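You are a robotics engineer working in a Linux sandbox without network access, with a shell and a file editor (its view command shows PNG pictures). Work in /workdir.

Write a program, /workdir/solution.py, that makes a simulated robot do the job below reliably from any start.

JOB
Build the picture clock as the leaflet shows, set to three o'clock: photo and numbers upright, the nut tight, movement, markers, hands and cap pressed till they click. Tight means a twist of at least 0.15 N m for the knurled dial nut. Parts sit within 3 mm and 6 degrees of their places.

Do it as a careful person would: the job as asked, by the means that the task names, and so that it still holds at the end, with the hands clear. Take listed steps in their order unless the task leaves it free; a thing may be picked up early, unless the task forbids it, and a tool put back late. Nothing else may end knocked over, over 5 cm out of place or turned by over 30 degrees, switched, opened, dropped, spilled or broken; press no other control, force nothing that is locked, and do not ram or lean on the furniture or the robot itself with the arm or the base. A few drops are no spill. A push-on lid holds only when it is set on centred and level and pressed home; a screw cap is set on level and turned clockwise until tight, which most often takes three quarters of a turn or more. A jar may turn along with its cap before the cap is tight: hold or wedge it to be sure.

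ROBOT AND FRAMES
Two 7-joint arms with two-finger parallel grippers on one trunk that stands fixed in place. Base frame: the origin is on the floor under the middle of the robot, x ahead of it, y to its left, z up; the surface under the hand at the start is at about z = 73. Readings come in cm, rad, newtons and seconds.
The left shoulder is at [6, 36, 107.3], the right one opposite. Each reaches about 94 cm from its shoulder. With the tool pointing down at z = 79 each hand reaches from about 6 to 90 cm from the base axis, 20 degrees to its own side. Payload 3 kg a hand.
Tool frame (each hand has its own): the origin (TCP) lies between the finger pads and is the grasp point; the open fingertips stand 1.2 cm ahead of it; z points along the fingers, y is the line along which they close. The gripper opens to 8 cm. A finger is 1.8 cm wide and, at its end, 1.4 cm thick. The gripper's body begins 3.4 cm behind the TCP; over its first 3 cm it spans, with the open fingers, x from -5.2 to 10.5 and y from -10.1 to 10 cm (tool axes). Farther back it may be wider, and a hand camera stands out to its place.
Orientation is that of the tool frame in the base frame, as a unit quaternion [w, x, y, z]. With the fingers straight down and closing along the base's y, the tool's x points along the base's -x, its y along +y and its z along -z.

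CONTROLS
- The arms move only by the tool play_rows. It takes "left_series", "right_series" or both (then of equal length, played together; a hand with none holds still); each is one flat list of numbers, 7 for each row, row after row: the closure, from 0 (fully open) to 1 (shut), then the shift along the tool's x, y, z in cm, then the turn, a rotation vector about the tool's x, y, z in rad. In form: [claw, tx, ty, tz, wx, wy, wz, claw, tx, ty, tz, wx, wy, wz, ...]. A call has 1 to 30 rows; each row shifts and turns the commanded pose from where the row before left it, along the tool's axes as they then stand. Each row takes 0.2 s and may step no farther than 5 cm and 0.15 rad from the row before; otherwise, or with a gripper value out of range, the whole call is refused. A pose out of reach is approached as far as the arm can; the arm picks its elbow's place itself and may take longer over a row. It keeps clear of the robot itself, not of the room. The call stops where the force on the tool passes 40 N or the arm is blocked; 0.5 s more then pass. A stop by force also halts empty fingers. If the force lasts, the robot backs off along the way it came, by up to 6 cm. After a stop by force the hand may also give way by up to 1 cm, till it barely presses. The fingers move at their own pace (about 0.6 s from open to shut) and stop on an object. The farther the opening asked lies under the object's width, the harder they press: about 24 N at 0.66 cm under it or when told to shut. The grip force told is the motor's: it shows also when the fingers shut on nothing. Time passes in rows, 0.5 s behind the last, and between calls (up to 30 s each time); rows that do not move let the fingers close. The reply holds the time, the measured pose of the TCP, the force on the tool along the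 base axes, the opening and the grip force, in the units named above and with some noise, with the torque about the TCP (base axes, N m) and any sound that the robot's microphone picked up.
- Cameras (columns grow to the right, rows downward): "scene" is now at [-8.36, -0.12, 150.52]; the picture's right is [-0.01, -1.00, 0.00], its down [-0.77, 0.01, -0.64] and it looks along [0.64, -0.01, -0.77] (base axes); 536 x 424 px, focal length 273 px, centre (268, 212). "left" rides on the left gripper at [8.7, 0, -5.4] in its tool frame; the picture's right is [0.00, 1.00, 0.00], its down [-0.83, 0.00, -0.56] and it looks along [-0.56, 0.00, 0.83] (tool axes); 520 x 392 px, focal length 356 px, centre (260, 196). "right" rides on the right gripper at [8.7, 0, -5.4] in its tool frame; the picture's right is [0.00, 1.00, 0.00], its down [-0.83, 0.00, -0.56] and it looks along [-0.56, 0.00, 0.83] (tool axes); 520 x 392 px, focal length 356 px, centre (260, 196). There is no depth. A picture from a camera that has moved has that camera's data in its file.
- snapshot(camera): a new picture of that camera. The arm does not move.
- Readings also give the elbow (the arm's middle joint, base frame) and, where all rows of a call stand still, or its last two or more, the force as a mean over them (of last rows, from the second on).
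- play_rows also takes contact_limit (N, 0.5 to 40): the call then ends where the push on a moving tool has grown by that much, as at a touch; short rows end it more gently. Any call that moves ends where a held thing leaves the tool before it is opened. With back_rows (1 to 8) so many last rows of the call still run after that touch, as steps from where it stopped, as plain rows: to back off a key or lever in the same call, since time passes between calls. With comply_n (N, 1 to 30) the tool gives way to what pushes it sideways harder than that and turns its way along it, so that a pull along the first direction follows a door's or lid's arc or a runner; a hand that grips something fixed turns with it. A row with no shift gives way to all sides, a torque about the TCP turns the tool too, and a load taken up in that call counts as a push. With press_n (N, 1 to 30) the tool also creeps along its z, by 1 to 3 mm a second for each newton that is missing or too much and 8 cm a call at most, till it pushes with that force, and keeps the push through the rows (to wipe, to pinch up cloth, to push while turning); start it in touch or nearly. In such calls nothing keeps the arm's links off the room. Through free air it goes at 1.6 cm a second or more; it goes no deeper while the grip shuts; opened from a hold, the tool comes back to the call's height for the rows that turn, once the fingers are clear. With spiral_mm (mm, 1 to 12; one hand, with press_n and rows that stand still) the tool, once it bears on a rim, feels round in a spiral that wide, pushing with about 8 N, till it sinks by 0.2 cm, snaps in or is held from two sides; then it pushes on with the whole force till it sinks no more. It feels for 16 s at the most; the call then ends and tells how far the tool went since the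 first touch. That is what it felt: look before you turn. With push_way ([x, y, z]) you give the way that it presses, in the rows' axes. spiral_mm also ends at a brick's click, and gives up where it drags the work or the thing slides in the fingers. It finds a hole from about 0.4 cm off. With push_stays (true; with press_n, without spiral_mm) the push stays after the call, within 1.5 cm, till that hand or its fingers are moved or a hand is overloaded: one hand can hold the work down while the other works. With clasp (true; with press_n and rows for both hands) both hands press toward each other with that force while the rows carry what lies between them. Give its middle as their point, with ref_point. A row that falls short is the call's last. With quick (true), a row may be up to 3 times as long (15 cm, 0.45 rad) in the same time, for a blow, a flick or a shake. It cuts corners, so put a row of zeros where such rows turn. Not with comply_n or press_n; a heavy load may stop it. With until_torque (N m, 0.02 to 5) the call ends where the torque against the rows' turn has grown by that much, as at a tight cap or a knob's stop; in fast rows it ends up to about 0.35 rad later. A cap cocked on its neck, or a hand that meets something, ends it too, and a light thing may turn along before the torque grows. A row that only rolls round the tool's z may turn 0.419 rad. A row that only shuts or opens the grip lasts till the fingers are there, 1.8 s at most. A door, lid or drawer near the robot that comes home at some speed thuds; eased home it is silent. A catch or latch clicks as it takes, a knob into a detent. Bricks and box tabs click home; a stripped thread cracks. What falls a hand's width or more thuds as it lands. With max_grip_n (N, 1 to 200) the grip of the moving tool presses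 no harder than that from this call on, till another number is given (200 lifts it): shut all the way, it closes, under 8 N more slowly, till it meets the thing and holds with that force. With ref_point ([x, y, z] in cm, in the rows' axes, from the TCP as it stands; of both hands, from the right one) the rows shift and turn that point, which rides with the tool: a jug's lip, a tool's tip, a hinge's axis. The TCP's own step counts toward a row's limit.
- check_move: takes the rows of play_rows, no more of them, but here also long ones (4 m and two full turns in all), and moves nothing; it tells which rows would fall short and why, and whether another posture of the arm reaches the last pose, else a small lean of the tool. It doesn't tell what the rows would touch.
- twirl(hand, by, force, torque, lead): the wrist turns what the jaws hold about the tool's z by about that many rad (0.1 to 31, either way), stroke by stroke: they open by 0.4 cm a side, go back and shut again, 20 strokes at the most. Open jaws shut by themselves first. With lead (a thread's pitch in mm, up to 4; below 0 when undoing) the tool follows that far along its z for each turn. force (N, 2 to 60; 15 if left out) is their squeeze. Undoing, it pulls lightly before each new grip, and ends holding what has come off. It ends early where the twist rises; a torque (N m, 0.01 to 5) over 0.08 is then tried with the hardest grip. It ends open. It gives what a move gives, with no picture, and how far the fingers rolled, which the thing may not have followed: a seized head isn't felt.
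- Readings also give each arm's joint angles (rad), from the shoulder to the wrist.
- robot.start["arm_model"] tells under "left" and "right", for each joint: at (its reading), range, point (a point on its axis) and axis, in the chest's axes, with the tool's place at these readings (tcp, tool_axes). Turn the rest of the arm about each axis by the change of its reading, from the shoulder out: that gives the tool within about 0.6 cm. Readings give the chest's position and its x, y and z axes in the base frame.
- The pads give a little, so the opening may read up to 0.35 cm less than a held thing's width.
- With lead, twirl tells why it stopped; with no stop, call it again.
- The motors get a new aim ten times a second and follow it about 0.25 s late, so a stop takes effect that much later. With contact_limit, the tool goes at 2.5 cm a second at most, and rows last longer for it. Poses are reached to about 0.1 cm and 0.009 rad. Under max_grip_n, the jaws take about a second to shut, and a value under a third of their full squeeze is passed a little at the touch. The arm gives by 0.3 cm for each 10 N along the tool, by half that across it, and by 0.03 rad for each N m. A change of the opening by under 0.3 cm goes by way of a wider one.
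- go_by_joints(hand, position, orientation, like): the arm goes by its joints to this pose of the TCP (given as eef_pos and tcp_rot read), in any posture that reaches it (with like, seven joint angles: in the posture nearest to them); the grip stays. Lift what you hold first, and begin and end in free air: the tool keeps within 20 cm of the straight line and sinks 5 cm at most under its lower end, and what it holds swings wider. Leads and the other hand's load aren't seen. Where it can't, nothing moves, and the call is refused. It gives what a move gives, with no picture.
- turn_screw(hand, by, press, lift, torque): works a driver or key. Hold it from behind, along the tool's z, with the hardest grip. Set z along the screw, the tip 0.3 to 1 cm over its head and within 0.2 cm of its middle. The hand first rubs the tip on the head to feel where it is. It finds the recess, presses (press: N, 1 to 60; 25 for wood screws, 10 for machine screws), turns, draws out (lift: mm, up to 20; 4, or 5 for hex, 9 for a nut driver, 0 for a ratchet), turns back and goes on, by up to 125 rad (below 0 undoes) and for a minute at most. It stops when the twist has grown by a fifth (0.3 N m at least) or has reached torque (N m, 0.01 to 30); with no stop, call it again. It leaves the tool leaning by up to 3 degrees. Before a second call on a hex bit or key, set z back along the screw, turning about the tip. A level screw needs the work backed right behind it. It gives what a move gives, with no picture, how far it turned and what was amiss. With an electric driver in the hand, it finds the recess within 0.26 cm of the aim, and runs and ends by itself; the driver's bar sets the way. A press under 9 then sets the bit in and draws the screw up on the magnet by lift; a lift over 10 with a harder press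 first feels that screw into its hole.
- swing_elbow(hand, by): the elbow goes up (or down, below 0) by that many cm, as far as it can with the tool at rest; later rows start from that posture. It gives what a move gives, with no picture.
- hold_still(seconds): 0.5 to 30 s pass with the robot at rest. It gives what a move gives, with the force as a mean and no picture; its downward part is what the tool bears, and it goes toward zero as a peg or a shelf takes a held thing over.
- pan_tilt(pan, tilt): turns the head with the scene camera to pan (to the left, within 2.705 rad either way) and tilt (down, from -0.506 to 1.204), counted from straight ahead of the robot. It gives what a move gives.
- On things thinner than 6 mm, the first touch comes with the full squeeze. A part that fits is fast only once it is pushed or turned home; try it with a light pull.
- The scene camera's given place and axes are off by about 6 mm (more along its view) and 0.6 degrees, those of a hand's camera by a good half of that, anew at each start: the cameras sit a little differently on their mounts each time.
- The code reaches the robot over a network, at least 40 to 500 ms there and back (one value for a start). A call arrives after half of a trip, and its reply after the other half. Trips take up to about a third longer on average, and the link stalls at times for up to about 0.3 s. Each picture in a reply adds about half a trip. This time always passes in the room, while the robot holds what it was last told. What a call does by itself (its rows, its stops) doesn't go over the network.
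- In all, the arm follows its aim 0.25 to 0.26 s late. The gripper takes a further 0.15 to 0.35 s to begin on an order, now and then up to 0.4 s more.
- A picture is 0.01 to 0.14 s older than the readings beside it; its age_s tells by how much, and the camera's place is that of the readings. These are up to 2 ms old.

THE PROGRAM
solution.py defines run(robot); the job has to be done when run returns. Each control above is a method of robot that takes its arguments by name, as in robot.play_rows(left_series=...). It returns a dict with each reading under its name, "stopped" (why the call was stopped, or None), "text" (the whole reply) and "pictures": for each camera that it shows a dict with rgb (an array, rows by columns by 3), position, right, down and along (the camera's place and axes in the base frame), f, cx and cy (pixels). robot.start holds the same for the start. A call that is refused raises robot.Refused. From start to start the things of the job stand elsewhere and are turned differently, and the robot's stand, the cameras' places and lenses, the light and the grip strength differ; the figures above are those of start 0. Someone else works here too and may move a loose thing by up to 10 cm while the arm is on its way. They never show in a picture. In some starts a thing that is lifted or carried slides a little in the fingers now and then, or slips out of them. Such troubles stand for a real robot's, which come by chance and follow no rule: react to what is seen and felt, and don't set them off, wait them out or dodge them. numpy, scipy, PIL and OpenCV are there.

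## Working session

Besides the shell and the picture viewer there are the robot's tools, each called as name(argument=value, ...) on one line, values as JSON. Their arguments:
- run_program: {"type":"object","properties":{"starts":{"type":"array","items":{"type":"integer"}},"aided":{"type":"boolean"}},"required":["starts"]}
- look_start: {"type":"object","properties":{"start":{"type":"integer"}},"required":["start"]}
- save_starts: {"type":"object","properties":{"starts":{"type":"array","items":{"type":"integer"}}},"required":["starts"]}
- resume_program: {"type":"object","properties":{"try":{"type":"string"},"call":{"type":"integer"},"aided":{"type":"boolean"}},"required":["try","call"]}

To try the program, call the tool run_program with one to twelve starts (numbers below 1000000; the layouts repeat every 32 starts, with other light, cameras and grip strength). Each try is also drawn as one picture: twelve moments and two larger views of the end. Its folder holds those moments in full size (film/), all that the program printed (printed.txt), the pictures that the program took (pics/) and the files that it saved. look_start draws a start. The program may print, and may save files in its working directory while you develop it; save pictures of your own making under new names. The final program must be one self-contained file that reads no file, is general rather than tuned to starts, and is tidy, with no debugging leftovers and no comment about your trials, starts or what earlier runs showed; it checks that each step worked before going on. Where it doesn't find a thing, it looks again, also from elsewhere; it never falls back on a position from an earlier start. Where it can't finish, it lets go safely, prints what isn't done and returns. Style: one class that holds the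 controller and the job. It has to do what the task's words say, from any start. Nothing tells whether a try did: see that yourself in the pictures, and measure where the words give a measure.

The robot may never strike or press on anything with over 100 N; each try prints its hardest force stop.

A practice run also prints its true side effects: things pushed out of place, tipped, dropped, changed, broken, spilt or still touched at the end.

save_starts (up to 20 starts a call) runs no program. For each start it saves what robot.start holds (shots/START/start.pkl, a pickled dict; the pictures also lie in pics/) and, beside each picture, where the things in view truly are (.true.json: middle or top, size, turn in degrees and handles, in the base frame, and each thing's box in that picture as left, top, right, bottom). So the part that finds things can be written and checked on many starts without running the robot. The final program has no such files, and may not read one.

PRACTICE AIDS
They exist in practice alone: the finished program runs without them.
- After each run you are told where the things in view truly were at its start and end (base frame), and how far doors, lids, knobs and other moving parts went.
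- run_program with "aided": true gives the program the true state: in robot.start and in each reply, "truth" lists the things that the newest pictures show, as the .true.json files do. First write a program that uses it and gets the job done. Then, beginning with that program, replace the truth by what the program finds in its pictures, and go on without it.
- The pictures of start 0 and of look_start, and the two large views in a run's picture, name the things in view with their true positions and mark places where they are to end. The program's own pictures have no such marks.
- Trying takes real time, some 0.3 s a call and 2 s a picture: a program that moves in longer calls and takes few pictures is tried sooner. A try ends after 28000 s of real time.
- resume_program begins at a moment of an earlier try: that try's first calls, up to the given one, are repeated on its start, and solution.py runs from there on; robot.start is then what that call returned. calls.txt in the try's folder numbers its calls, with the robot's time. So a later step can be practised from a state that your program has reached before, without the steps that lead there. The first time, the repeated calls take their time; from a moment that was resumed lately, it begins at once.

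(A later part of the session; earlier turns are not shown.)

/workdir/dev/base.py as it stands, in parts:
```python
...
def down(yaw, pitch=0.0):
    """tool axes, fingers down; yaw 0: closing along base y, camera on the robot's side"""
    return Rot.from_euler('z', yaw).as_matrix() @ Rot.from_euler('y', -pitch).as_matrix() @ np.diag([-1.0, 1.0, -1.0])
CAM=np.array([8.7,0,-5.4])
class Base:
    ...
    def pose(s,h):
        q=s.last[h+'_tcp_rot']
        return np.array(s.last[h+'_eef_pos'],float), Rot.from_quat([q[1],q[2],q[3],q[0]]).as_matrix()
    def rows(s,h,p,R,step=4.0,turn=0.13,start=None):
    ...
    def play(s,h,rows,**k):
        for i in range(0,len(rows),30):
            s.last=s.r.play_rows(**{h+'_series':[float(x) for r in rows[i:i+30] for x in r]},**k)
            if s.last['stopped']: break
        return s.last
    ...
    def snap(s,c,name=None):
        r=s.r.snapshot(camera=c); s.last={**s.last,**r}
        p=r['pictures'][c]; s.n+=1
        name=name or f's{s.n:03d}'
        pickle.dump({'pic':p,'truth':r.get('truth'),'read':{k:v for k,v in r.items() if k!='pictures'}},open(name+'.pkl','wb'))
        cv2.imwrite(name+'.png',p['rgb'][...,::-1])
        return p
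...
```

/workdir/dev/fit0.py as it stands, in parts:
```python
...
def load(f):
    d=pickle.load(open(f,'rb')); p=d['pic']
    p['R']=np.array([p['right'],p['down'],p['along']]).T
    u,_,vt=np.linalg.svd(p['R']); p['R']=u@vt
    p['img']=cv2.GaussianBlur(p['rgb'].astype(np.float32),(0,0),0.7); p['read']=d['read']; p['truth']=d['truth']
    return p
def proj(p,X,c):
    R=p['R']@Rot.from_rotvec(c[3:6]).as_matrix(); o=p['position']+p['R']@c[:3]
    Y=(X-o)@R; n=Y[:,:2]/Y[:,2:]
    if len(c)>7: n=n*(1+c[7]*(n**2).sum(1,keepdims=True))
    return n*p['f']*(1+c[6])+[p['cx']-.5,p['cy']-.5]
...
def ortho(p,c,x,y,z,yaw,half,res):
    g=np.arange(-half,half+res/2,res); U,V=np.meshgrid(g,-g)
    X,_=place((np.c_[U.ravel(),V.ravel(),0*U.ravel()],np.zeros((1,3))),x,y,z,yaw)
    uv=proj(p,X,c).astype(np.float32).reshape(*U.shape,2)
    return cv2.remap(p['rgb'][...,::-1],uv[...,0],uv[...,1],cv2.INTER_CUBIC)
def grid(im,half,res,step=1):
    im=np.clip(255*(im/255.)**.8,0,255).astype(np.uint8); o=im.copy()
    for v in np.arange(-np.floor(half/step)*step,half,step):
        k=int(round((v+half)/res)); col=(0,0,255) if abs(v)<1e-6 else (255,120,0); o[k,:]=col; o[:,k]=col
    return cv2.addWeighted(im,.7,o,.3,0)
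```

run_program(starts=[1])

```text
start 1: the program ran to its end; ended at 43 s after 37 calls; force stops 0; side effects: none; picture: runs/006_start1/film.png
truly, at the start (base frame, cm): square clock case middle [70.7, -13.1, 74.8], turned -91.0 degrees; lake photo dial middle [69.0, -31.5, 73.7], turned -92.0 degrees; clock movement middle [61.6, -44.7, 76.1], turned -75.0 degrees; knurled dial nut middle [79.7, -33.6, 73.4], turned 18.0 degrees; number twelve tile middle [46.9, 16.6, 73.8], turned -57.0 degrees; number three tile middle [54.7, 7.7, 73.8], turned -166.0 degrees; number six tile middle [51.4, -22.1, 73.8], turned -21.0 degrees; number nine tile middle [52.9, -12.5, 73.8], turned 106.0 degrees; round hour stud middle [64.9, 0.9, 73.8], turned 0.0 degrees; round hour stud middle [48.6, -16.1, 73.8], turned 114.0 degrees; round hour stud middle [71.1, 28.2, 73.8], turned -78.0 degrees; round hour stud middle [79.0, 25.2, 73.8], turned 4.0 degrees; round hour stud middle [71.5, 26.6, 73.8], turned 146.0 degrees; round hour stud middle [61.2, 27.2, 73.8], turned 54.0 degrees; short hour hand middle [73.1, -55.9, 73.4], turned 8.0 degrees; long minute hand middle [76.0, -44.0, 73.4], turned -49.0 degrees
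truly, at the end (base frame, cm): square clock case middle [70.7, -13.1, 74.8], turned -91.0 degrees; lake photo dial middle [69.0, -31.5, 73.7], turned -92.0 degrees; clock movement middle [61.6, -44.7, 76.1], turned -75.0 degrees; number twelve tile middle [46.9, 16.6, 73.8], turned -57.0 degrees; number three tile middle [54.7, 7.7, 73.8], turned -166.0 degrees; number six tile middle [51.4, -22.1, 73.8], turned -21.0 degrees; number nine tile middle [52.9, -12.5, 73.8], turned 106.0 degrees; round hour stud middle [64.9, 0.9, 73.8], turned 0.0 degrees; round hour stud middle [71.1, 28.2, 73.8], turned -78.0 degrees; round hour stud middle [79.0, 25.2, 73.8], turned 4.0 degrees; round hour stud middle [71.5, 26.6, 73.8], turned 146.0 degrees; round hour stud middle [61.2, 27.2, 73.8], turned 54.0 degrees; marker rack middle [66.0, 12.5, 73.8], turned -90.0 degrees; short candle middle [66.0, 29.5, 77.4], turned -90.0 degrees; candle cup middle [57.0, 29.5, 74.7], turned -90.0 degrees; short candle middle [75.0, 29.5, 77.4], turned -90.0 degrees
-0.1, -0.1, 0.0]
x.03 [-0.17  0.14 -0.05] [0. 0. 0.] 10.4 [0.2, -0.2, 0.0]
x.03 [-0.16  0.14 -0.05] [0. 0. 0.] 11.3 [-1.2, -0.2, 0.6]
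z1 [-0.16  0.04 -1.06] [0. 0. 0.] 12.3 [-0.2, -0.4, 0.6]
z1 [-0.13  0.11 -2.1 ] [0. 0. 0.] 13.2 [0.1, -0.6, 0.6]
move [-0.16 -0.02 -0.09] [-0.0017 -0.0011  0.0054] 16.0 [0.4, 0.3, -0.7]
hold [-0.15 -0.07 -0.11] [0.     0.     0.0026] 17.2 [0.7, 0.4, -0.7]
hold [-0.15 -0.07 -0.11] [0.     0.     0.0026] 18.5 [-0.5, -1.2, -0.1]
zero [-0.15 -0.07 -0.11] [0.     0.     0.0026] 19.4 [-0.1, 0.0, -0.6]
corr [-0.01  0.07  0.05] [0.     0.     0.0026] 20.4 [-0.1, 0.8, -0.1]
corr [ 0.05 -0.01 -0.07] [ 0.      0.     -0.0062] 21.3 [0.2, 0.1, 0.4]
corr [0.05 0.02 0.07] [0.     0.     0.0038] 22.2 [1.2, 0.0, 0.3]
x.03 [0.04 0.02 0.06] [0.     0.     0.0026] 23.1 [-0.4, 0.2, 0.3]
x.03 [-0.1   0.04  0.05] [0.     0.     0.0026] 24.0 [-0.2, -0.6, 0.0]
x.03 [-0.09  0.05  0.05] [0.     0.     0.0026] 25.0 [-0.1, 0.3, 0.4]
z1 [-0.05  0.02 -0.83] [0.     0.     0.0026] 25.9 [0.1, -0.7, -0.1]
z1 [-0.02  0.   -1.86] [0.     0.     0.0026] 26.8 [0.6, 0.8, 0.6]
move [-0.01 -0.04  0.15] [ 0.0015 -0.0014 -0.0029] 31.7 [0.1, -0.4, -0.1]
hold [-0.03  0.    0.15] [ 0.0001 -0.0028  0.0014] 33.0 [0.4, -0.3, 0.6]
hold [-0.03  0.    0.15] [ 0.0001 -0.0028  0.0014] 34.2 [-1.5, -0.5, -0.4]
zero [-0.03  0.    0.15] [ 0.0001 -0.0028  0.0014] 35.1 [0.3, -0.4, 0.6]
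corr [-0.04  0.01 -0.05] [ 0.0015 -0.0014  0.0014] 36.0 [0.6, -1.0, 0.0]
corr [ 0.06 -0.12 -0.05] [ 0.0015 -0.0014  0.0014] 37.0 [-0.5, 1.0, -0.6]
corr [-0.06  0.12  0.01] [-0.0059  0.0055 -0.0029] 37.9 [0.2, 0.0, 0.7]
x.03 [0.02 0.1  0.03] [-0.0059  0.0055 -0.0029] 38.8 [-0.4, -0.1, -0.6]
x.03 [0.01 0.1  0.03] [-0.0059  0.0055 -0.0029] 39.7 [-0.2, -0.5, -0.7]
x.03 [0.01 0.1  0.03] [-0.0059  0.0055 -0.0029] 40.6 [-0.3, -0.4, 0.1]
z1 [ 0.    0.12 -0.98] [-0.0059  0.0055 -0.0043] 41.6 [-0.1, 0.4, 0.3]
z1 [-0.12  0.12 -1.99] [-0.0059  0.0055 -0.0029] 42.5 [-0.1, -0.3, -0.2]
dict_keys(['stopped', 'text', 't', 'left_eef_pos', 'left_tcp_rot', 'left_contact_force', 'left_wrist_torque', 'left_width', 'left_grasp_force', 'left_joint angles', 'left_elbow', 'right_eef_pos', 'right_tcp_rot', 'right_contact_force', 'right_wrist_torque', 'right_width', 'right_grasp_force', 'right_joint angles', 'right_elbow', "right joints allow a turn about the tool's z of", 'chest position', 'chest axes', 'head pan, tilt', 'pictures'])
{'stopped': None, 'text': 'every row is in reach', 'every row is in reach': '', 'pictures': {}}
```

```bash
cd /workdir; head -c 2600 runs/006_start1/printed.txt
```

```text
move [ 0.17 -0.16  0.1 ] [-0.002  0.004  0.   ] 2.3 [-0.5, -0.7, 0.7]
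hold [ 0.15 -0.17  0.04] [0. 0. 0.] 3.5 [0.7, 0.4, -0.8]
hold [ 0.15 -0.17  0.03] [0. 0. 0.] 4.7 [0.2, 0.0, -0.6]
zero [ 0.15 -0.17  0.04] [0. 0. 0.] 5.7 [0.9, -0.8, 0.5]
corr [0.   0.02 0.04] [0. 0. 0.] 6.7 [-0.9, -0.1, 1.1]
corr [-0.07  0.03  0.03] [0. 0. 0.] 7.7 [-0.1, 0.1, 0.1]
corr [-0.08  0.03 -0.07] [0. 0. 0.] 8.6 [0.4, 0.2, -0.7]
x.03 [-0.08  0.03 -0.06] [0. 0. 0.] 9.5 [-0.1, -0.1, 0.0]
x.03 [-0.17  0.14 -0.05] [0. 0. 0.] 10.4 [0.2, -0.2, 0.0]
x.03 [-0.16  0.14 -0.05] [0. 0. 0.] 11.3 [-1.2, -0.2, 0.6]
z1 [-0.16  0.04 -1.06] [0. 0. 0.] 12.3 [-0.2, -0.4, 0.6]
z1 [-0.13  0.11 -2.1 ] [0. 0. 0.] 13.2 [0.1, -0.6, 0.6]
move [-0.16 -0.02 -0.09] [-0.0017 -0.0011  0.0054] 16.0 [0.4, 0.3, -0.7]
hold [-0.15 -0.07 -0.11] [0.     0.     0.0026] 17.2 [0.7, 0.4, -0.7]
hold [-0.15 -0.07 -0.11] [0.     0.     0.0026] 18.5 [-0.5, -1.2, -0.1]
zero [-0.15 -0.07 -0.11] [0.     0.     0.0026] 19.4 [-0.1, 0.0, -0.6]
corr [-0.01  0.07  0.05] [0.     0.     0.0026] 20.4 [-0.1, 0.8, -0.1]
corr [ 0.05 -0.01 -0.07] [ 0.      0.     -0.0062] 21.3 [0.2, 0.1, 0.4]
corr [0.05 0.02 0.07] [0.     0.     0.0038] 22.2 [1.2, 0.0, 0.3]
x.03 [0.04 0.02 0.06] [0.     0.     0.0026] 23.1 [-0.4, 0.2, 0.3]
x.03 [-0.1   0.04  0.05] [0.     0.     0.0026] 24.0 [-0.2, -0.6, 0.0]
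x.03 [-0.09  0.05  0.05] [0.     0.     0.0026] 25.0 [-0.1, 0.3, 0.4]
z1 [-0.05  0.02 -0.83] [0.     0.     0.0026] 25.9 [0.1, -0.7, -0.1]
z1 [-0.02  0.   -1.86] [0.     0.     0.0026] 26.8 [0.6, 0.8, 0.6]
move [-0.01 -0.04  0.15] [ 0.0015 -0.0014 -0.0029] 31.7 [0.1, -0.4, -0.1]
hold [-0.03  0.    0.15] [ 0.0001 -0.0028  0.0014] 33.0 [0.4, -0.3, 0.6]
hold [-0.03  0.    0.15] [ 0.0001 -0.0028  0.0014] 34.2 [-1.5, -0.5, -0.4]
zero [-0.03  0.    0.15] [ 0.0001 -0.0028  0.0014] 35.1 [0.3, -0.4, 0.6]
corr [-0.04  0.01 -0.05] [ 0.0015 -0.0014  0.0014] 36.0 [0.6, -1.0, 0.0]
corr [ 0.06 -0.12 -0.05] [ 0.0015 -0.0014  0.0014] 37.0 [-0.5, 1.0, -0.6]
corr [-0.06  0.12  0.01] [-0.0059  0.0055 -0.0029] 37.9 [0.2, 0.0, 0.7]
x.03 [0.02 0.1  0.03] [-0.0059  0.0055 -0.0029] 38.8 [-0.4, -0.1, -0.6]
x.03 [0.01 0.1  0.03] [-0.0059  0.0055 -0.0029] 39.7 [-0.2, -0.5, -0.7]
x.03 [0.01 0.1  0.03] [-0.0059  0.0055 -0.0029] 40.6 [-0.3, -0.4, 0.1]
z1 [ 0.    0.12 -0.98] [-0.0059  0.0055 -0.0043] 41.6 [-0.1, 0.4, 0.3]
z1 [-0.12  0.12 -1.99] [-0.0059  0.0055 -0.0029] 42.5 [-0.1, -0.3, -0.2]
dict_keys(['stopped', 'text', 't', 'left_eef_pos', 'left_tcp_rot', 'left_contact_force', 'left_wrist_torque', 'left_width', 'left_grasp_force', 'left_joint angles', 'left_elbow', 'right_eef_
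```

```bash
cd /workdir; cat > dev/base2.py <<'E'
class B2(Base):
    def go(s,h,p,R=None,step=4.0,turn=0.13,tag='',**k):
        if R is None: R=s.cmd[h][1]
        p=np.array(p,float)
        r=s.play(h,s.rows(h,p,R,step,turn,s.cmd[h]),**k)
        s.cmd[h]=(p,R) if not r['stopped'] else (s.pose(h)[0],R)
        if tag or r['stopped']: s.show(h,tag,p)
        return r
    def show(s,h,tag,p=None):
        r=s.last; q,Q=s.pose(h)
        known=('t:','left','right','chest','head')
        extra=[l for l in r['text'].split('\n') if not l.startswith(known)]
        print(tag,np.round(q,2),'' if p is None else np.round(q-p,2),'F',r[h+'_contact_force'],'T',r[h+'_wrist_torque'],'w',r[h+'_width'],r[h+'_grasp_force'],'t',r['t'],extra)
    def grip(s,h,w,**k):
        s.claw[h]=float(np.clip(1-w/8,0,1)); s.play(h,[[s.claw[h]]+[0]*6],**k); s.show(h,'grip')
    def still(s,h,n,tag,**k):
        s.play(h,[[s.claw[h]]+[0]*6]*n,**k); s.show(h,tag); s.cmd[h]=(s.pose(h)[0],s.cmd[h][1])
    def truth(s,h,name,near=None):
        r=s.r.snapshot(camera=h); L=[t for t in r['truth'] if name in t['name']]
        if near is not None: L.sort(key=lambda t:np.hypot(*(np.array(t['centre'][:2])-near[:2])))
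        print('truth',L[:1]); return L[0]
C0=np.array([66.635,-3.575]); CY=1.6994
def cpt(u,v,z): return np.r_[C0+Rot.from_euler('z',CY).as_matrix()[:2,:2]@[u,v],z]
def wrap(a,per=2*np.pi): return (a+per/2)%per-per/2
E
cat dev/base.py dev/base2.py - > solution.py <<'E'
def run(robot):
    b=B2(robot); h='right'
    b.go('left',[50,45,106],down(0))
    b.go(h,[72,-24,90],down(0)); b.go(h,[72,-24,86],down(0))
    t=b.truth(h,'movement'); yw=np.radians(t['yaw']); p=np.array(t['centre'][:2])+0.7*np.array([-np.sin(yw),np.cos(yw)])
    g=-0.5
    b.grip(h,3); b.go(h,[*p,86],down(g)); b.go(h,[*p,76.2],step=2,tag='down'); b.snap(h,'m0'); b.grip(h,0)
    b.go(h,[*p,84]); b.snap(h,'m1')
    g2=wrap(g+CY-yw)
    b.go(h,cpt(0,0,84),down(g2)); b.go(h,cpt(0,0,78.8),step=2,tag='above'); b.snap(h,'m2')
    b.go(h,cpt(0,0,76.4),step=.3,tag='touch',contact_limit=4); b.snap(h,'m3')
    b.still(h,3,'spiral',press_n=20,spiral_mm=4); b.snap(h,'m4')
    b.still(h,8,'press',press_n=28)
    b.grip(h,3); b.go(h,cpt(0,0,88)); b.truth(h,'movement'); b.snap(h,'m5')
    # stud
    for k,(s0,hole,off) in enumerate([([75.3,11.2],(7.8,4.5),[0,0,0]),([71.6,10.5],(7.8,-4.5),[.2,0,0])]):
        if k==0:
            b.go(h,[55,-35,95],down(0))
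        h='left'
        b.go(h,[*s0,90],down(0.2)); b.grip(h,2.8); t=b.truth(h,'stud',np.array(s0)); p=t['centre'][:2]
        b.go(h,[*p,80]); b.go(h,[*p,75.05],step=1.5,tag='down'); b.snap(h,f's{k}0'); b.grip(h,0); b.snap(h,f's{k}1')
        b.go(h,[*p,84]); b.go(h,cpt(*hole,84)); b.go(h,cpt(*hole,79.2)+off,step=2,tag='above'); b.snap(h,f's{k}2')
        b.go(h,cpt(*hole,77.6)+off,step=.3,tag='touch',contact_limit=3)
        b.still(h,3,'spiral',press_n=15,spiral_mm=4); b.snap(h,f's{k}3')
        b.still(h,8,'press',press_n=25)
        b.grip(h,2.8); b.go(h,cpt(*hole,88)); b.truth(h,'stud',cpt(*hole,0))
E
```

```text
(no output)
```

run_program(starts=[0], aided=true)

```text
start 0: the program ran to its end; ended at 84 s after 62 calls; force stops 2, the hardest at 40 N; side effects: none; picture: runs/007_start0/film.png
truly, at the start (base frame, cm): square clock case middle [65.3, -3.7, 74.8], turned 97.0 degrees; lake photo dial middle [79.2, -43.1, 73.7], turned 27.0 degrees; clock movement middle [73.4, -24.0, 76.1], turned 45.0 degrees; knurled dial nut middle [52.1, -32.9, 73.4], turned 45.0 degrees; number twelve tile middle [76.4, 20.7, 73.8], turned 66.0 degrees; number three tile middle [47.8, 17.7, 73.8], turned 157.0 degrees; number six tile middle [49.8, 8.1, 73.8], turned -4.0 degrees; number nine tile middle [71.4, 23.8, 73.8], turned -58.0 degrees; round hour stud middle [75.3, 11.2, 73.8], turned -85.0 degrees; round hour stud middle [80.1, 33.6, 73.8], turned -132.0 degrees; round hour stud middle [82.3, 23.0, 73.8], turned -112.0 degrees; round hour stud middle [71.6, 10.5, 73.8], turned 77.0 degrees; short hour hand middle [63.6, -27.4, 73.4], turned -112.0 degrees; long minute hand middle [40.6, -29.5, 73.4], turned 135.0 degrees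; domed center cap middle [58.4, -35.9, 73.6], turned 178.0 degrees; short candle middle [61.0, 39.5, 77.4], turned -90.0 degrees
truly, at the end (base frame, cm): square clock case middle [65.1, -2.5, 74.8], turned 97.0 degrees; lake photo dial middle [79.2, -43.1, 73.7], turned 27.0 degrees; clock movement middle [67.0, -2.3, 76.7], turned 97.0 degrees; knurled dial nut middle [52.1, -32.9, 73.4], turned 45.0 degrees; number twelve tile middle [76.4, 20.7, 73.8], turned 66.0 degrees; number three tile middle [47.8, 17.7, 73.8], turned 157.0 degrees; number six tile middle [49.8, 8.1, 73.8], turned -4.0 degrees; number nine tile middle [71.4, 23.8, 73.8], turned -58.0 degrees; round hour stud middle [82.3, 23.0, 73.8], turned -112.0 degrees; round hour stud middle [70.0, 4.9, 77.5], turned 75.0 degrees; short hour hand middle [63.6, -27.4, 73.4], turned -112.0 degrees; long minute hand middle [40.6, -29.5, 73.4], turned 135.0 degrees; domed center cap middle [58.4, -35.9, 73.6], turned 178.0 degrees; picture clock leaflet middle [89.8, -6.3, 86.3], turned -90.0 degrees; marker rack middle [61.0, 22.5, 73.8], turned -90.0 degrees; short candle middle [70.0, 39.5, 77.4], turned -90.0 degrees
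got"]
spiral [61.14  3.67 77.82]  F [-0.2, 0.5, -0.3] T [-0.01, 0.01, 0.04] w 1.5 24.4 t 44.0 ['the left tool went since the first touch: [-0.06, 0.05, -0.68]', 'heard: snap', 'stops so far: 1, the hardest at 40 N', 'stopped in row 3 (left hand): it sank and bears again, or is held from two sides; the commanded pose is now the measured one']
press [61.14  3.67 77.82]  F [-11.0, 6.3, 25.7] T [0.13, 0.24, 0.01] w 1.5 23.6 t 46.3 ['stops so far: 1, the hardest at 40 N']
grip [61.19  3.67 77.82]  F [0.7, -0.3, 1.8] T [0.0, 0.02, 0.03] w 2.77 0.1 t 48.1 ['heard: pop', 'stops so far: 1, the hardest at 40 N']
truth [{'name': 'round hour stud', 'centre': [61.1, 3.6, 76.7], 'size': [1.6, 1.6, 1.7], 'yaw': -85.0, 'tilt': 0, 'foot_top_z': [75.8, 77.5]}]
grip [71.57 10.4  88.92]  F [-0.4, -0.3, -0.3] T [0.02, -0.02, 0.05] w 2.77 0.0 t 51.7 ['stops so far: 1, the hardest at 40 N']
truth [{'name': 'round hour stud', 'centre': [71.6, 10.5, 73.8], 'size': [1.6, 1.6, 1.7], 'yaw': 77.0, 'tilt': 0, 'foot_top_z': [73.0, 74.7]}]
down [71.84 10.79 74.53] [ 0.24  0.29 -0.52] F [0.2, 6.6, 10.0] T [-0.49, 0.0, -0.01] w 2.67 0.1 t 54.3 ['stops so far: 1, the hardest at 40 N']
grip [71.67 10.61 74.25]  F [-0.8, 0.8, 1.2] T [-0.02, 0.02, -0.02] w 1.5 24.5 t 55.4 ['stops so far: 2, the hardest at 40 N', 'stopped in row 1 (left hand): the force on the tool passed its limit at 40 N (the readings are from after the stop); the commanded pose is now the measured one']
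above [70.18  4.97 78.5 ] [-0.12  0.23 -0.7 ] F [0.9, -0.5, -2.1] T [0.01, 0.01, -0.01] w 1.5 23.9 t 59.2 ['stops so far: 2, the hardest at 40 N']
touch [70.23  4.97 77.84] [-0.07  0.23  0.24] F [-0.2, 0.2, -0.5] T [0.0, 0.04, 0.03] w 1.5 24.1 t 60.7 ['stops so far: 2, the hardest at 40 N', "stopped in row 4 (left hand): the force on the tool changed by as much as was asked; the commanded pose now lies on the row's line, as far along as the tool got"]
spiral [70.2   4.92 77.86]  F [1.6, 1.3, 8.2] T [0.19, 0.1, -0.09] w 1.49 23.8 t 77.9 ['the left tool went since the first touch: [-0.04, -0.05, 0.0]', 'stops so far: 2, the hardest at 40 N']
press [70.22  4.93 77.86]  F [-5.2, 4.6, 23.1] T [0.31, 0.3, -0.07] w 1.5 24.2 t 80.2 ['stops so far: 2, the hardest at 40 N']
grip [70.2   4.9  77.86]  F [0.7, 0.1, 0.1] T [0.02, 0.02, 0.02] w 2.79 0.1 t 82.5 ['stops so far: 2, the hardest at 40 N']
truth [{'name': 'round hour stud', 'centre': [70.0, 4.9, 77.5], 'size': [1.6, 1.6, 1.7], 'yaw': 75.0, 'tilt': 0, 'foot_top_z': [76.6, 78.3]}]
```

```bash
cd /workdir; head -c 3800 runs/007_start0/printed.txt
```

```text
truth [{'name': 'clock movement', 'centre': [73.4, -24.0, 76.1], 'size': [5.0, 5.8, 6.3], 'yaw': 45.0, 'tilt': 0, 'foot_top_z': [73.0, 79.3]}]
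grip [ 71.92 -23.91  86.01]  F [0.9, 0.1, -0.3] T [0.0, -0.01, 0.03] w 2.98 0.0 t 6.7 []
down [ 72.95 -23.49  76.25] [0.04 0.02 0.05] F [-0.7, 1.2, 0.5] T [-0.01, 0.02, 0.01] w 2.98 0.0 t 9.6 []
grip [ 72.94 -23.53  76.22]  F [0.0, 0.5, 0.4] T [-0.02, -0.02, 0.0] w 1.16 23.9 t 10.9 []
above [66.75 -3.56 78.73] [ 0.11  0.02 -0.07] F [0.1, -0.1, 0.0] T [0.01, 0.03, -0.02] w 1.16 24.0 t 15.4 []
touch [66.73 -3.51 78.17] [0.09 0.07 1.77] F [0.3, 1.0, -2.0] T [0.02, 0.04, 0.02] w 1.16 23.8 t 17.0 ["stopped in row 4 (right hand): the force on the tool changed by as much as was asked; the commanded pose now lies on the row's line, as far along as the tool got"]
spiral [66.67 -3.57 76.73]  F [0.3, 1.0, 1.3] T [-0.04, 0.05, 0.01] w 1.16 24.2 t 19.8 ['the right tool went since the first touch: [-0.02, -0.01, -0.08]', 'heard: snap', 'stopped in row 3 (right hand): it sank and bears again, or is held from two sides; the commanded pose is now the measured one']
press [66.78 -3.55 76.51]  F [-0.8, 0.3, 1.3] T [-0.03, -0.01, -0.01] w 1.16 23.4 t 21.3 ['stops so far: 1, the hardest at 40 N', 'stopped in row 5 (right hand): the force on the tool passed its limit at 40 N (the readings are from after the stop); the commanded pose is now the measured one']
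grip [66.78 -3.56 76.52]  F [1.1, 0.7, -0.4] T [0.01, 0.06, 0.01] w 3.04 0.1 t 22.3 ['stops so far: 1, the hardest at 40 N']
truth [{'name': 'clock movement', 'centre': [67.3, -3.5, 76.7], 'size': [5.0, 5.8, 6.3], 'yaw': 97.0, 'tilt': 0, 'foot_top_z': [73.5, 79.8]}]
grip [75.2  11.24 90.03]  F [-0.4, -0.1, -0.5] T [0.01, 0.04, 0.01] w 2.78 0.0 t 31.8 ['stops so far: 1, the hardest at 40 N']
truth [{'name': 'round hour stud', 'centre': [75.3, 11.2, 73.8], 'size': [1.6, 1.6, 1.7], 'yaw': -85.0, 'tilt': 0, 'foot_top_z': [73.0, 74.7]}]
down [75.29 11.3  75.04] [-0.01  0.1  -0.01] F [0.4, 0.0, 0.0] T [0.01, 0.01, 0.01] w 2.78 0.0 t 34.4 ['stops so far: 1, the hardest at 40 N']
grip [75.28 11.29 75.05]  F [-0.2, 0.0, -0.4] T [0.03, -0.01, -0.01] w 1.5 23.9 t 35.7 ['stops so far: 1, the hardest at 40 N']
above [61.04  3.74 79.15] [-0.13  0.16 -0.05] F [0.6, -0.2, 1.4] T [0.02, 0.02, 0.01] w 1.5 23.7 t 39.7 ['stops so far: 1, the hardest at 40 N']
touch [61.14  3.75 78.65] [-0.03  0.17  1.05] F [1.1, 1.0, 0.6] T [-0.02, 0.01, 0.05] w 1.5 23.8 t 41.0 ['stops so far: 1, the hardest at 40 N', "stopped in row 3 (left hand): the force on the tool changed by as much as was asked; the commanded pose now lies on the row's line, as far along as the tool got"]
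spiral [61.14  3.67 77.82]  F [-0.2, 0.5, -0.3] T [-0.01, 0.01, 0.04] w 1.5 24.4 t 44.0 ['the left tool went since the first touch: [-0.06, 0.05, -0.68]', 'heard: snap', 'stops so far: 1, the hardest at 40 N', 'stopped in row 3 (left hand): it sank and bears again, or is held from two sides; the commanded pose is now the measured one']
press [61.14  3.67 77.82]  F [-11.0, 6.3, 25.7] T [0.13, 0.24, 0.01] w 1.5 23.6 t 46.3 ['stops so far: 1, the hardest at 40 N']
grip [61.19  3.67 77.82]  F [0.7, -0.3, 1.8] T [0.0, 0.02, 0.03] w 2.77 0.1 t 48.1 ['heard: pop', 'stops so far: 1, the hardest at 40 N']
truth [{'name': 'round hour stud', 'centre': [61.1, 3.6, 76.7], 'size': [1.6, 1.6, 1.7], 'yaw': -85.0, 'tilt': 0, 'foot_top_z': [75.8, 77.5]}]
grip [71.57 10.4  88.92]  F [-0.4, -0.3, -0.3] T [0.02, -0.02, 0.05] w 2.77 0.0 t 51.7 ['stops so far: 1, the hardest at 40 N']
truth [{'name': 'round hour stud', 'centre': [71.6, 10.5, 73.8], 'size': [1.6, 1.6, 1.7], 'yaw': 77.0, 'tilt': 0, 'foot_top_z': [73.0, 74.7]}]
down [71.84 10.79 74.53] [ 0.24  0.29 -0.52] F [0.2, 6.6, 10.0] T [-0.49, 0.0, -0.01] w 2.67 0.1 t 54.3 ['stops so far:
```

```bash
cd /workdir; python3 -c "
import cv2,numpy as np
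d='runs/007_start0/'
L=lambda n:cv2.imread(d+n+'.png')[150:,60:460]
cv2.imwrite('v/a.png',np.vstack([np.hstack([L(n) for n in r]) for r in [['m0','m1','m2','m4'],['s00','s01','s02','s03']]]))
"; cat runs/007_start0/calls.txt | tr '\n' ';'
```

```text
1 2.6 s play_rows;2 4.3 s play_rows;3 5.2 s play_rows;4 5.3 s snapshot;5 6.7 s play_rows;6 8.1 s play_rows;7 9.6 s play_rows;8 9.7 s snapshot;9 10.9 s play_rows;10 11.9 s play_rows;11 12.0 s snapshot;12 14.2 s play_rows;13 15.4 s play_rows;14 15.5 s snapshot;15 17.0 s play_rows;16 17.1 s snapshot;17 19.8 s play_rows;18 19.9 s snapshot;19 21.3 s play_rows;20 22.3 s play_rows;21 23.5 s play_rows;22 23.6 s snapshot;23 23.7 s snapshot;24 26.1 s play_rows;25 29.8 s play_rows;26 31.8 s play_rows;27 31.8 s snapshot;28 33.0 s play_rows;29 34.4 s play_rows;30 34.5 s snapshot;31 35.7 s play_rows;32 35.7 s snapshot;33 37.0 s play_rows;34 38.5 s play_rows;35 39.7 s play_rows;36 39.8 s snapshot;37 41.0 s play_rows;38 44.0 s play_rows;39 44.1 s snapshot;40 46.3 s play_rows;41 48.1 s play_rows;42 49.3 s play_rows;43 49.4 s snapshot;44 50.9 s play_rows;45 51.7 s play_rows;46 51.7 s snapshot;47 53.0 s play_rows;48 54.3 s play_rows;49 54.4 s snapshot;50 55.4 s play_rows;51 55.5 s snapshot;52 56.9 s play_rows;53 57.9 s play_rows;54 59.2 s play_rows;55 59.2 s snapshot;56 60.7 s play_rows;57 77.9 s play_rows;58 78.0 s snapshot;59 80.2 s play_rows;60 82.5 s play_rows;61 83.7 s play_rows;62 83.8 s snapshot;
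```

View /workdir/v/a.png

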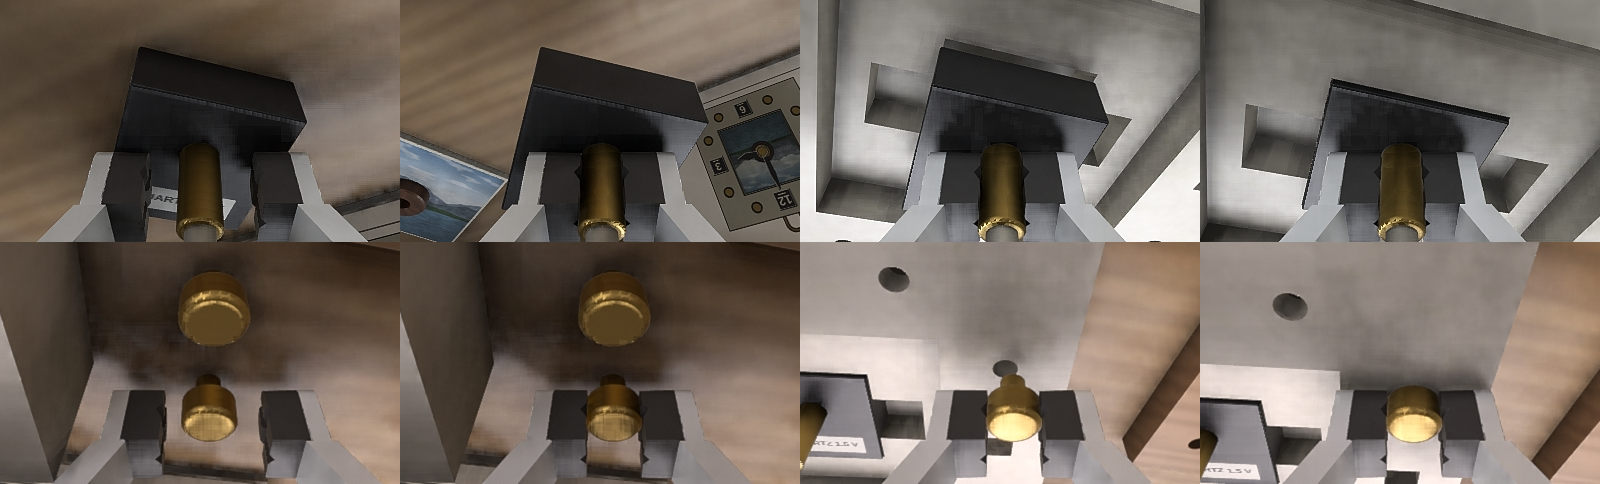

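```bash
cd /workdir; cat dev/base.py dev/base2.py - > solution.py <<'E'
def run(robot):
    b=B2(robot)
    b.go('left',[55,30,106],down(0))
    b.go('right',[55,-8,95],down(0)); b.grip('right',3.0)
    # left camera looks along -y at the right hand
    R=down(-np.pi/2,0.975); al=R@np.array([-0.5621,0,0.827])
    tgt=np.array([53,-8,101.]); b.go('left',tgt-al*40-R@CAM,R); robot.hold_still(seconds=.5)
    for i,(y,w) in enumerate([(0,3),(-np.pi/2,3),(np.pi/2,0)]):
        b.go('right',[55,-8,95],down(y)); b.grip('right',w); r=b.last
        p=b.snap('left',f'h{i}'); pickle.dump({k:v for k,v in r.items() if k!='pictures'},open(f'r{i}.pkl','wb'))
    b.go('left',tgt-al*22-R@CAM-[0,0,3],R); robot.hold_still(seconds=.5)
    for i,(y,w) in enumerate([(np.pi/2,3),(0,3)]):
        b.go('right',[55,-8,95],down(y)); b.grip('right',w); r=b.last
        p=b.snap('left',f'h{i+3}'); pickle.dump({k:v for k,v in r.items() if k!='pictures'},open(f'r{i+3}.pkl','wb'))
E
cd dev; python3 - <<'E'
from fit0 import *
o=[]
for s,ry in [(0,(61,22.5)),(3,(66,7.5)),(1,(66,12.5)),(14,(61,12.5))]:
    p=pickle.load(open(f'../shots/{s}/start.pkl','rb'))['pictures']['scene']; p['R']=np.array([p['right'],p['down'],p['along']]).T
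    a=ortho(p,np.zeros(8),ry[0]+5,ry[1]-25,73,-np.pi/2,85,.22)
    o.append(grid(a,85,.22,10)[140:640])
cv2.imwrite('../v/a.png',np.vstack([np.hstack(o[:2]),np.hstack(o[2:])]))
E
```

```text
(no output)
```

run_program(starts=[0])

```text
start 0: the program ran to its end; ended at 34 s after 22 calls; force stops 0; side effects: none; picture: runs/008_start0/film.png
truly, at the start (base frame, cm): square clock case middle [65.3, -3.7, 74.8], turned 97.0 degrees; lake photo dial middle [79.2, -43.1, 73.7], turned 27.0 degrees; clock movement middle [73.4, -24.0, 76.1], turned 45.0 degrees; knurled dial nut middle [52.1, -32.9, 73.4], turned 45.0 degrees; number twelve tile middle [76.4, 20.7, 73.8], turned 66.0 degrees; number three tile middle [47.8, 17.7, 73.8], turned 157.0 degrees; number six tile middle [49.8, 8.1, 73.8], turned -4.0 degrees; number nine tile middle [71.4, 23.8, 73.8], turned -58.0 degrees; round hour stud middle [75.3, 11.2, 73.8], turned -85.0 degrees; round hour stud middle [80.1, 33.6, 73.8], turned -132.0 degrees; round hour stud middle [82.3, 23.0, 73.8], turned -112.0 degrees; round hour stud middle [71.6, 10.5, 73.8], turned 77.0 degrees; short hour hand middle [63.6, -27.4, 73.4], turned -112.0 degrees; long minute hand middle [40.6, -29.5, 73.4], turned 135.0 degrees; domed center cap middle [58.4, -35.9, 73.6], turned 178.0 degrees; short candle middle [61.0, 39.5, 77.4], turned -90.0 degrees
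truly, at the end (base frame, cm): square clock case middle [65.3, -3.7, 74.8], turned 97.0 degrees; lake photo dial middle [79.2, -43.1, 73.7], turned 27.0 degrees; clock movement middle [73.4, -24.0, 76.1], turned 45.0 degrees; knurled dial nut middle [52.1, -32.9, 73.4], turned 45.0 degrees; number twelve tile middle [76.4, 20.7, 73.8], turned 66.0 degrees; number three tile middle [47.8, 17.7, 73.8], turned 157.0 degrees; number six tile middle [49.8, 8.1, 73.8], turned -4.0 degrees; number nine tile middle [71.4, 23.8, 73.8], turned -58.0 degrees; round hour stud middle [75.3, 11.2, 73.8], turned -85.0 degrees; round hour stud middle [82.3, 23.0, 73.8], turned -112.0 degrees; round hour stud middle [71.6, 10.5, 73.8], turned 77.0 degrees; short hour hand middle [63.6, -27.4, 73.4], turned -112.0 degrees; long minute hand middle [40.6, -29.5, 73.4], turned 135.0 degrees; domed center cap middle [58.4, -35.9, 73.6], turned 178.0 degrees; marker rack middle [61.0, 22.5, 73.8], turned -90.0 degrees; picture clock leaflet middle [89.8, -6.3, 86.3], turned -90.0 degrees
grip [54.76 -8.1  94.98]  F [0.4, 0.4, -0.3] T [0.0, -0.01, -0.02] w 2.97 0.1 t 6.0 []
grip [54.78 -8.13 94.9 ]  F [-0.4, 0.4, 0.5] T [0.01, -0.02, -0.04] w 2.97 0.0 t 12.7 []
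grip [55.07 -8.04 94.97]  F [0.2, 0.3, 1.0] T [0.04, -0.02, -0.03] w 2.97 0.0 t 16.8 []
grip [54.98 -7.99 95.02]  F [0.2, -0.3, 0.0] T [-0.03, -0.01, 0.02] w 0.02 18.9 t 23.7 []
grip [54.98 -7.98 95.02]  F [-0.1, 0.2, -0.6] T [-0.02, 0.0, -0.02] w 3.01 0.1 t 29.1 []
grip [55.   -7.98 95.04]  F [-0.1, -0.8, 1.4] T [0.01, -0.01, -0.06] w 3.01 0.1 t 33.4 []
```

```bash
cd /workdir/dev; python3 - <<'E'
from fit0 import *
o=[]
D='../runs/008_start0/'
for i,half,res,zc in [(0,16,.06,10),(1,16,.06,10),(2,16,.06,10),(3,10,.0375,4),(4,10,.0375,4)]:
    p=load(D+f'h{i}.pkl'); r=pickle.load(open(D+f'r{i}.pkl','rb')); t=r['right_eef_pos']
    g=np.arange(-half,half+res/2,res); U,V=np.meshgrid(g,-g)
    X=np.c_[t[0]+U.ravel(),t[1]+0*U.ravel(),t[2]+zc+V.ravel()]
    uv=proj(p,X,np.zeros(8)).astype(np.float32).reshape(*U.shape,2)
    o.append(grid(cv2.remap(p['rgb'][...,::-1],uv[...,0],uv[...,1],cv2.INTER_CUBIC),half,res,2)[:533,:533]); print(p['position'],t)
cv2.imwrite('../v/b.png',np.vstack([np.hstack(o[:3]),np.hstack(o[3:]+[o[0]*0])]))
E
```

```text
[ 52.8   31.89 101.16] [54.78, -8.13, 94.9]
[ 52.8   31.89 101.16] [55.07, -8.04, 94.97]
[ 52.82  31.9  101.15] [54.98, -7.99, 95.02]
[53.05 13.96 98.12] [54.98, -7.98, 95.02]
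[53.05 13.96 98.12] [55.0, -7.98, 95.04]
```

View /workdir/v/a.png

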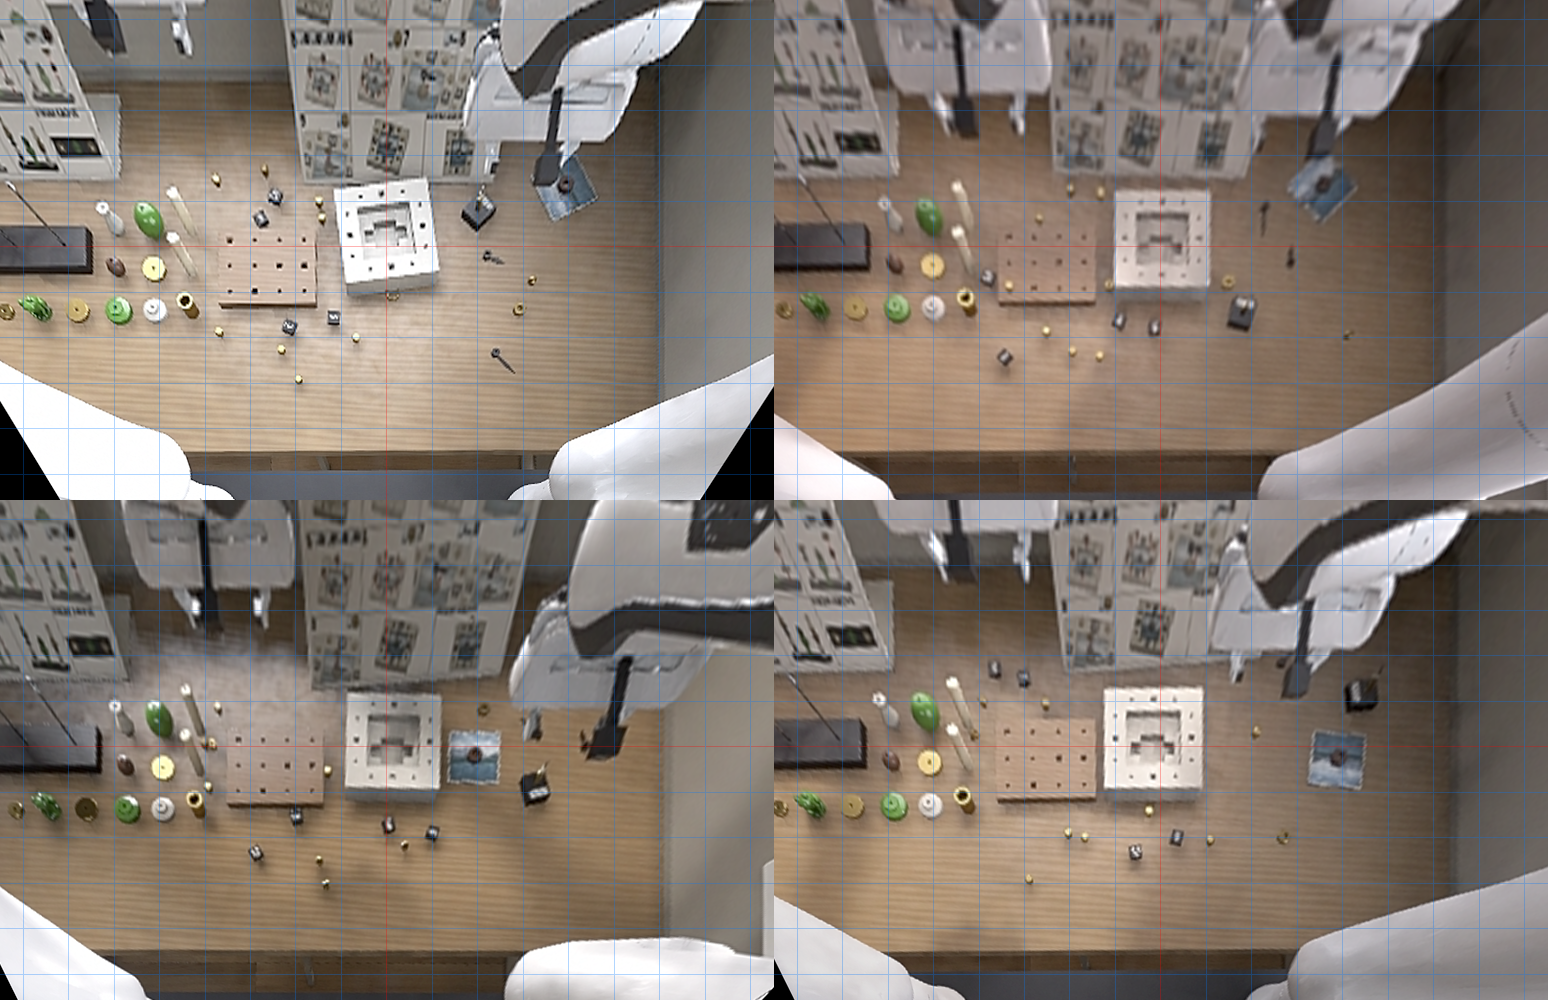

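View /workdir/v/b.png

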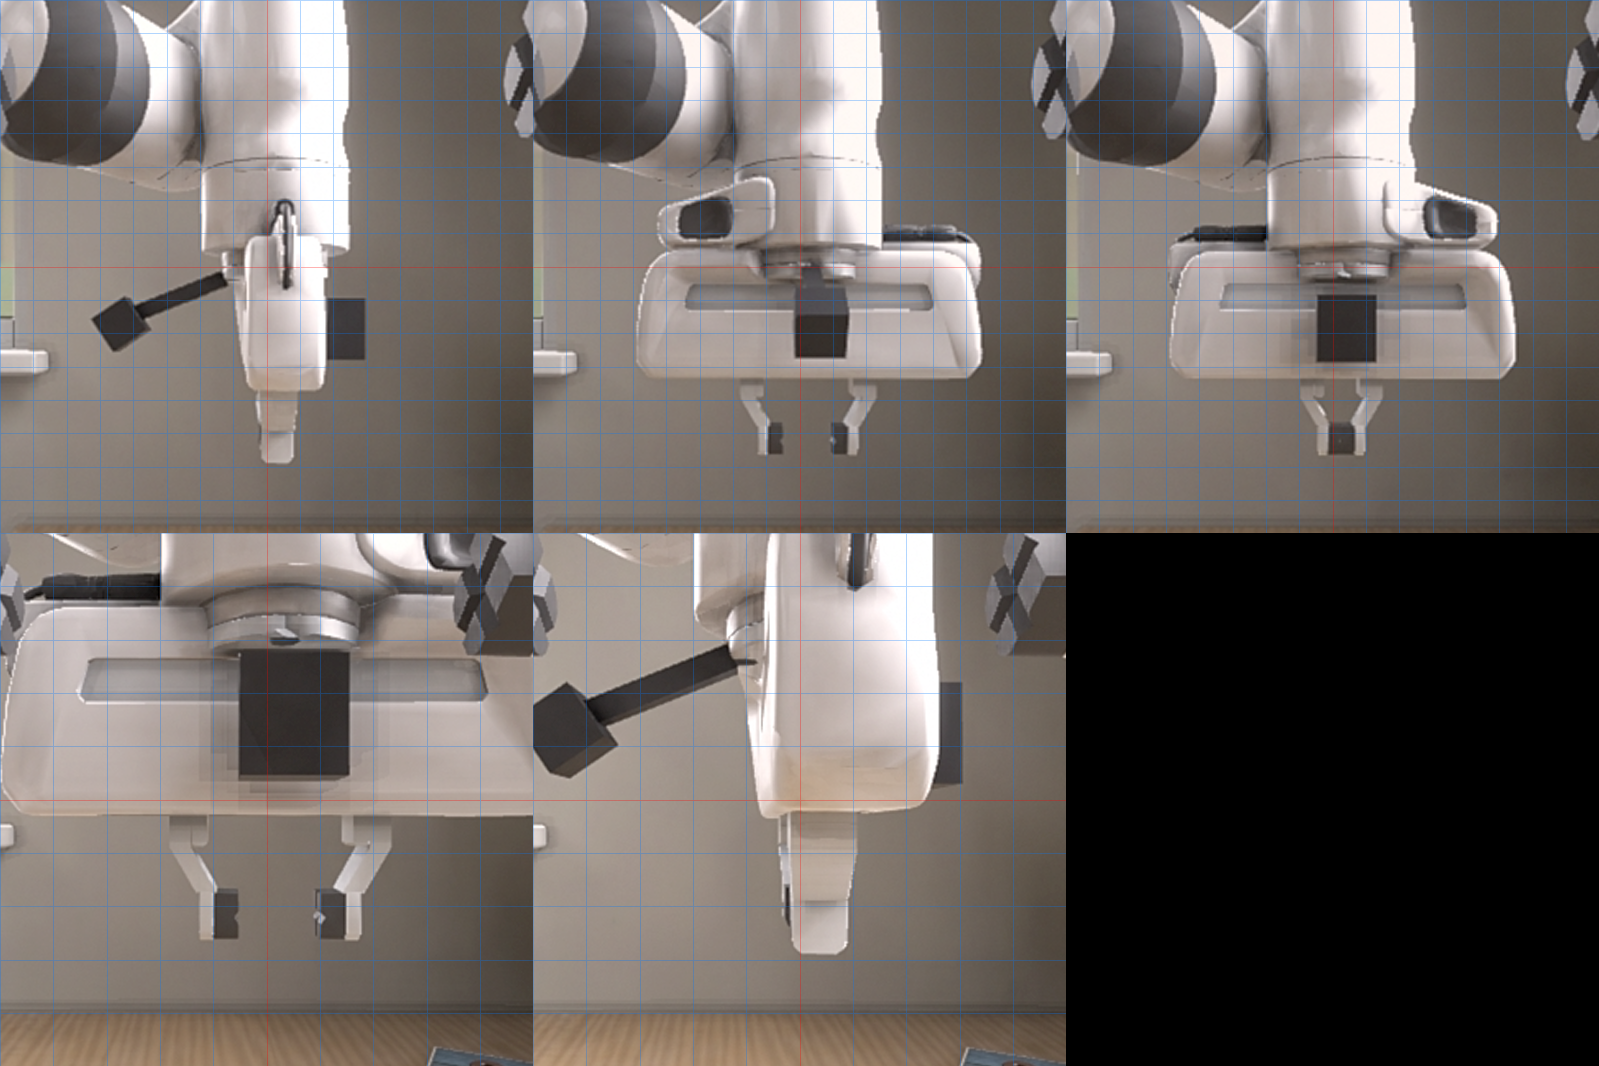

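```bash
cd /workdir; cat dev/base.py dev/base2.py - > solution.py <<'E'
def run(robot):
    b=B2(robot); out=[]
    def both(T):
        n=max(len(b.rows(h,*T[h],4.5,.14,b.cmd[h])) for h in T); S={}
        for h,(p,R) in T.items():
            p0,R0=b.cmd[h]; rv=Rot.from_matrix(R0.T@R).as_rotvec()/n; S[h+'_series']=[]
            for i in range(n):
                S[h+'_series']+=[0.0,*map(float,(R0@Rot.from_rotvec(rv*i).as_matrix()).T@(p-p0)/n),*map(float,rv)]
            b.cmd[h]=(p,R)
        b.last=robot.play_rows(**S)
        if b.last['stopped']: print(b.last['stopped'])
    def shot(h,tag):
        r=robot.snapshot(camera=h); out.append(dict(tag=tag,hand=h,pic=r['pictures'][h],truth=r.get('truth'),read={k:v for k,v in b.last.items() if k not in('pictures','truth')}))
    def cam(x,y,z,yaw,pitch):
        R=down(yaw,pitch); return np.array([x,y,z])-R@CAM,R
    for row,(x,z,pitch,ks) in enumerate([(36,105,-.2,range(5)),(46,106,.22,range(4,-1,-1))]):
        for k in ks:
            both({'right':cam(x,-32+8.5*k,z,[-.5,-.3,-.15,-.05,0][k],pitch),'left':cam(x,8+8.5*k,z,[-.15,-.1,0,0,0][k],pitch)})
            print(b.last['t'],[(np.round(b.pose(h)[0]-b.cmd[h][0],2),b.last[h+'_elbow']) for h in b.cmd])
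            shot('right','survey'); shot('left','survey')
    pickle.dump(out,open('survey.pkl','wb'))
E
```

```text
(no output)
```

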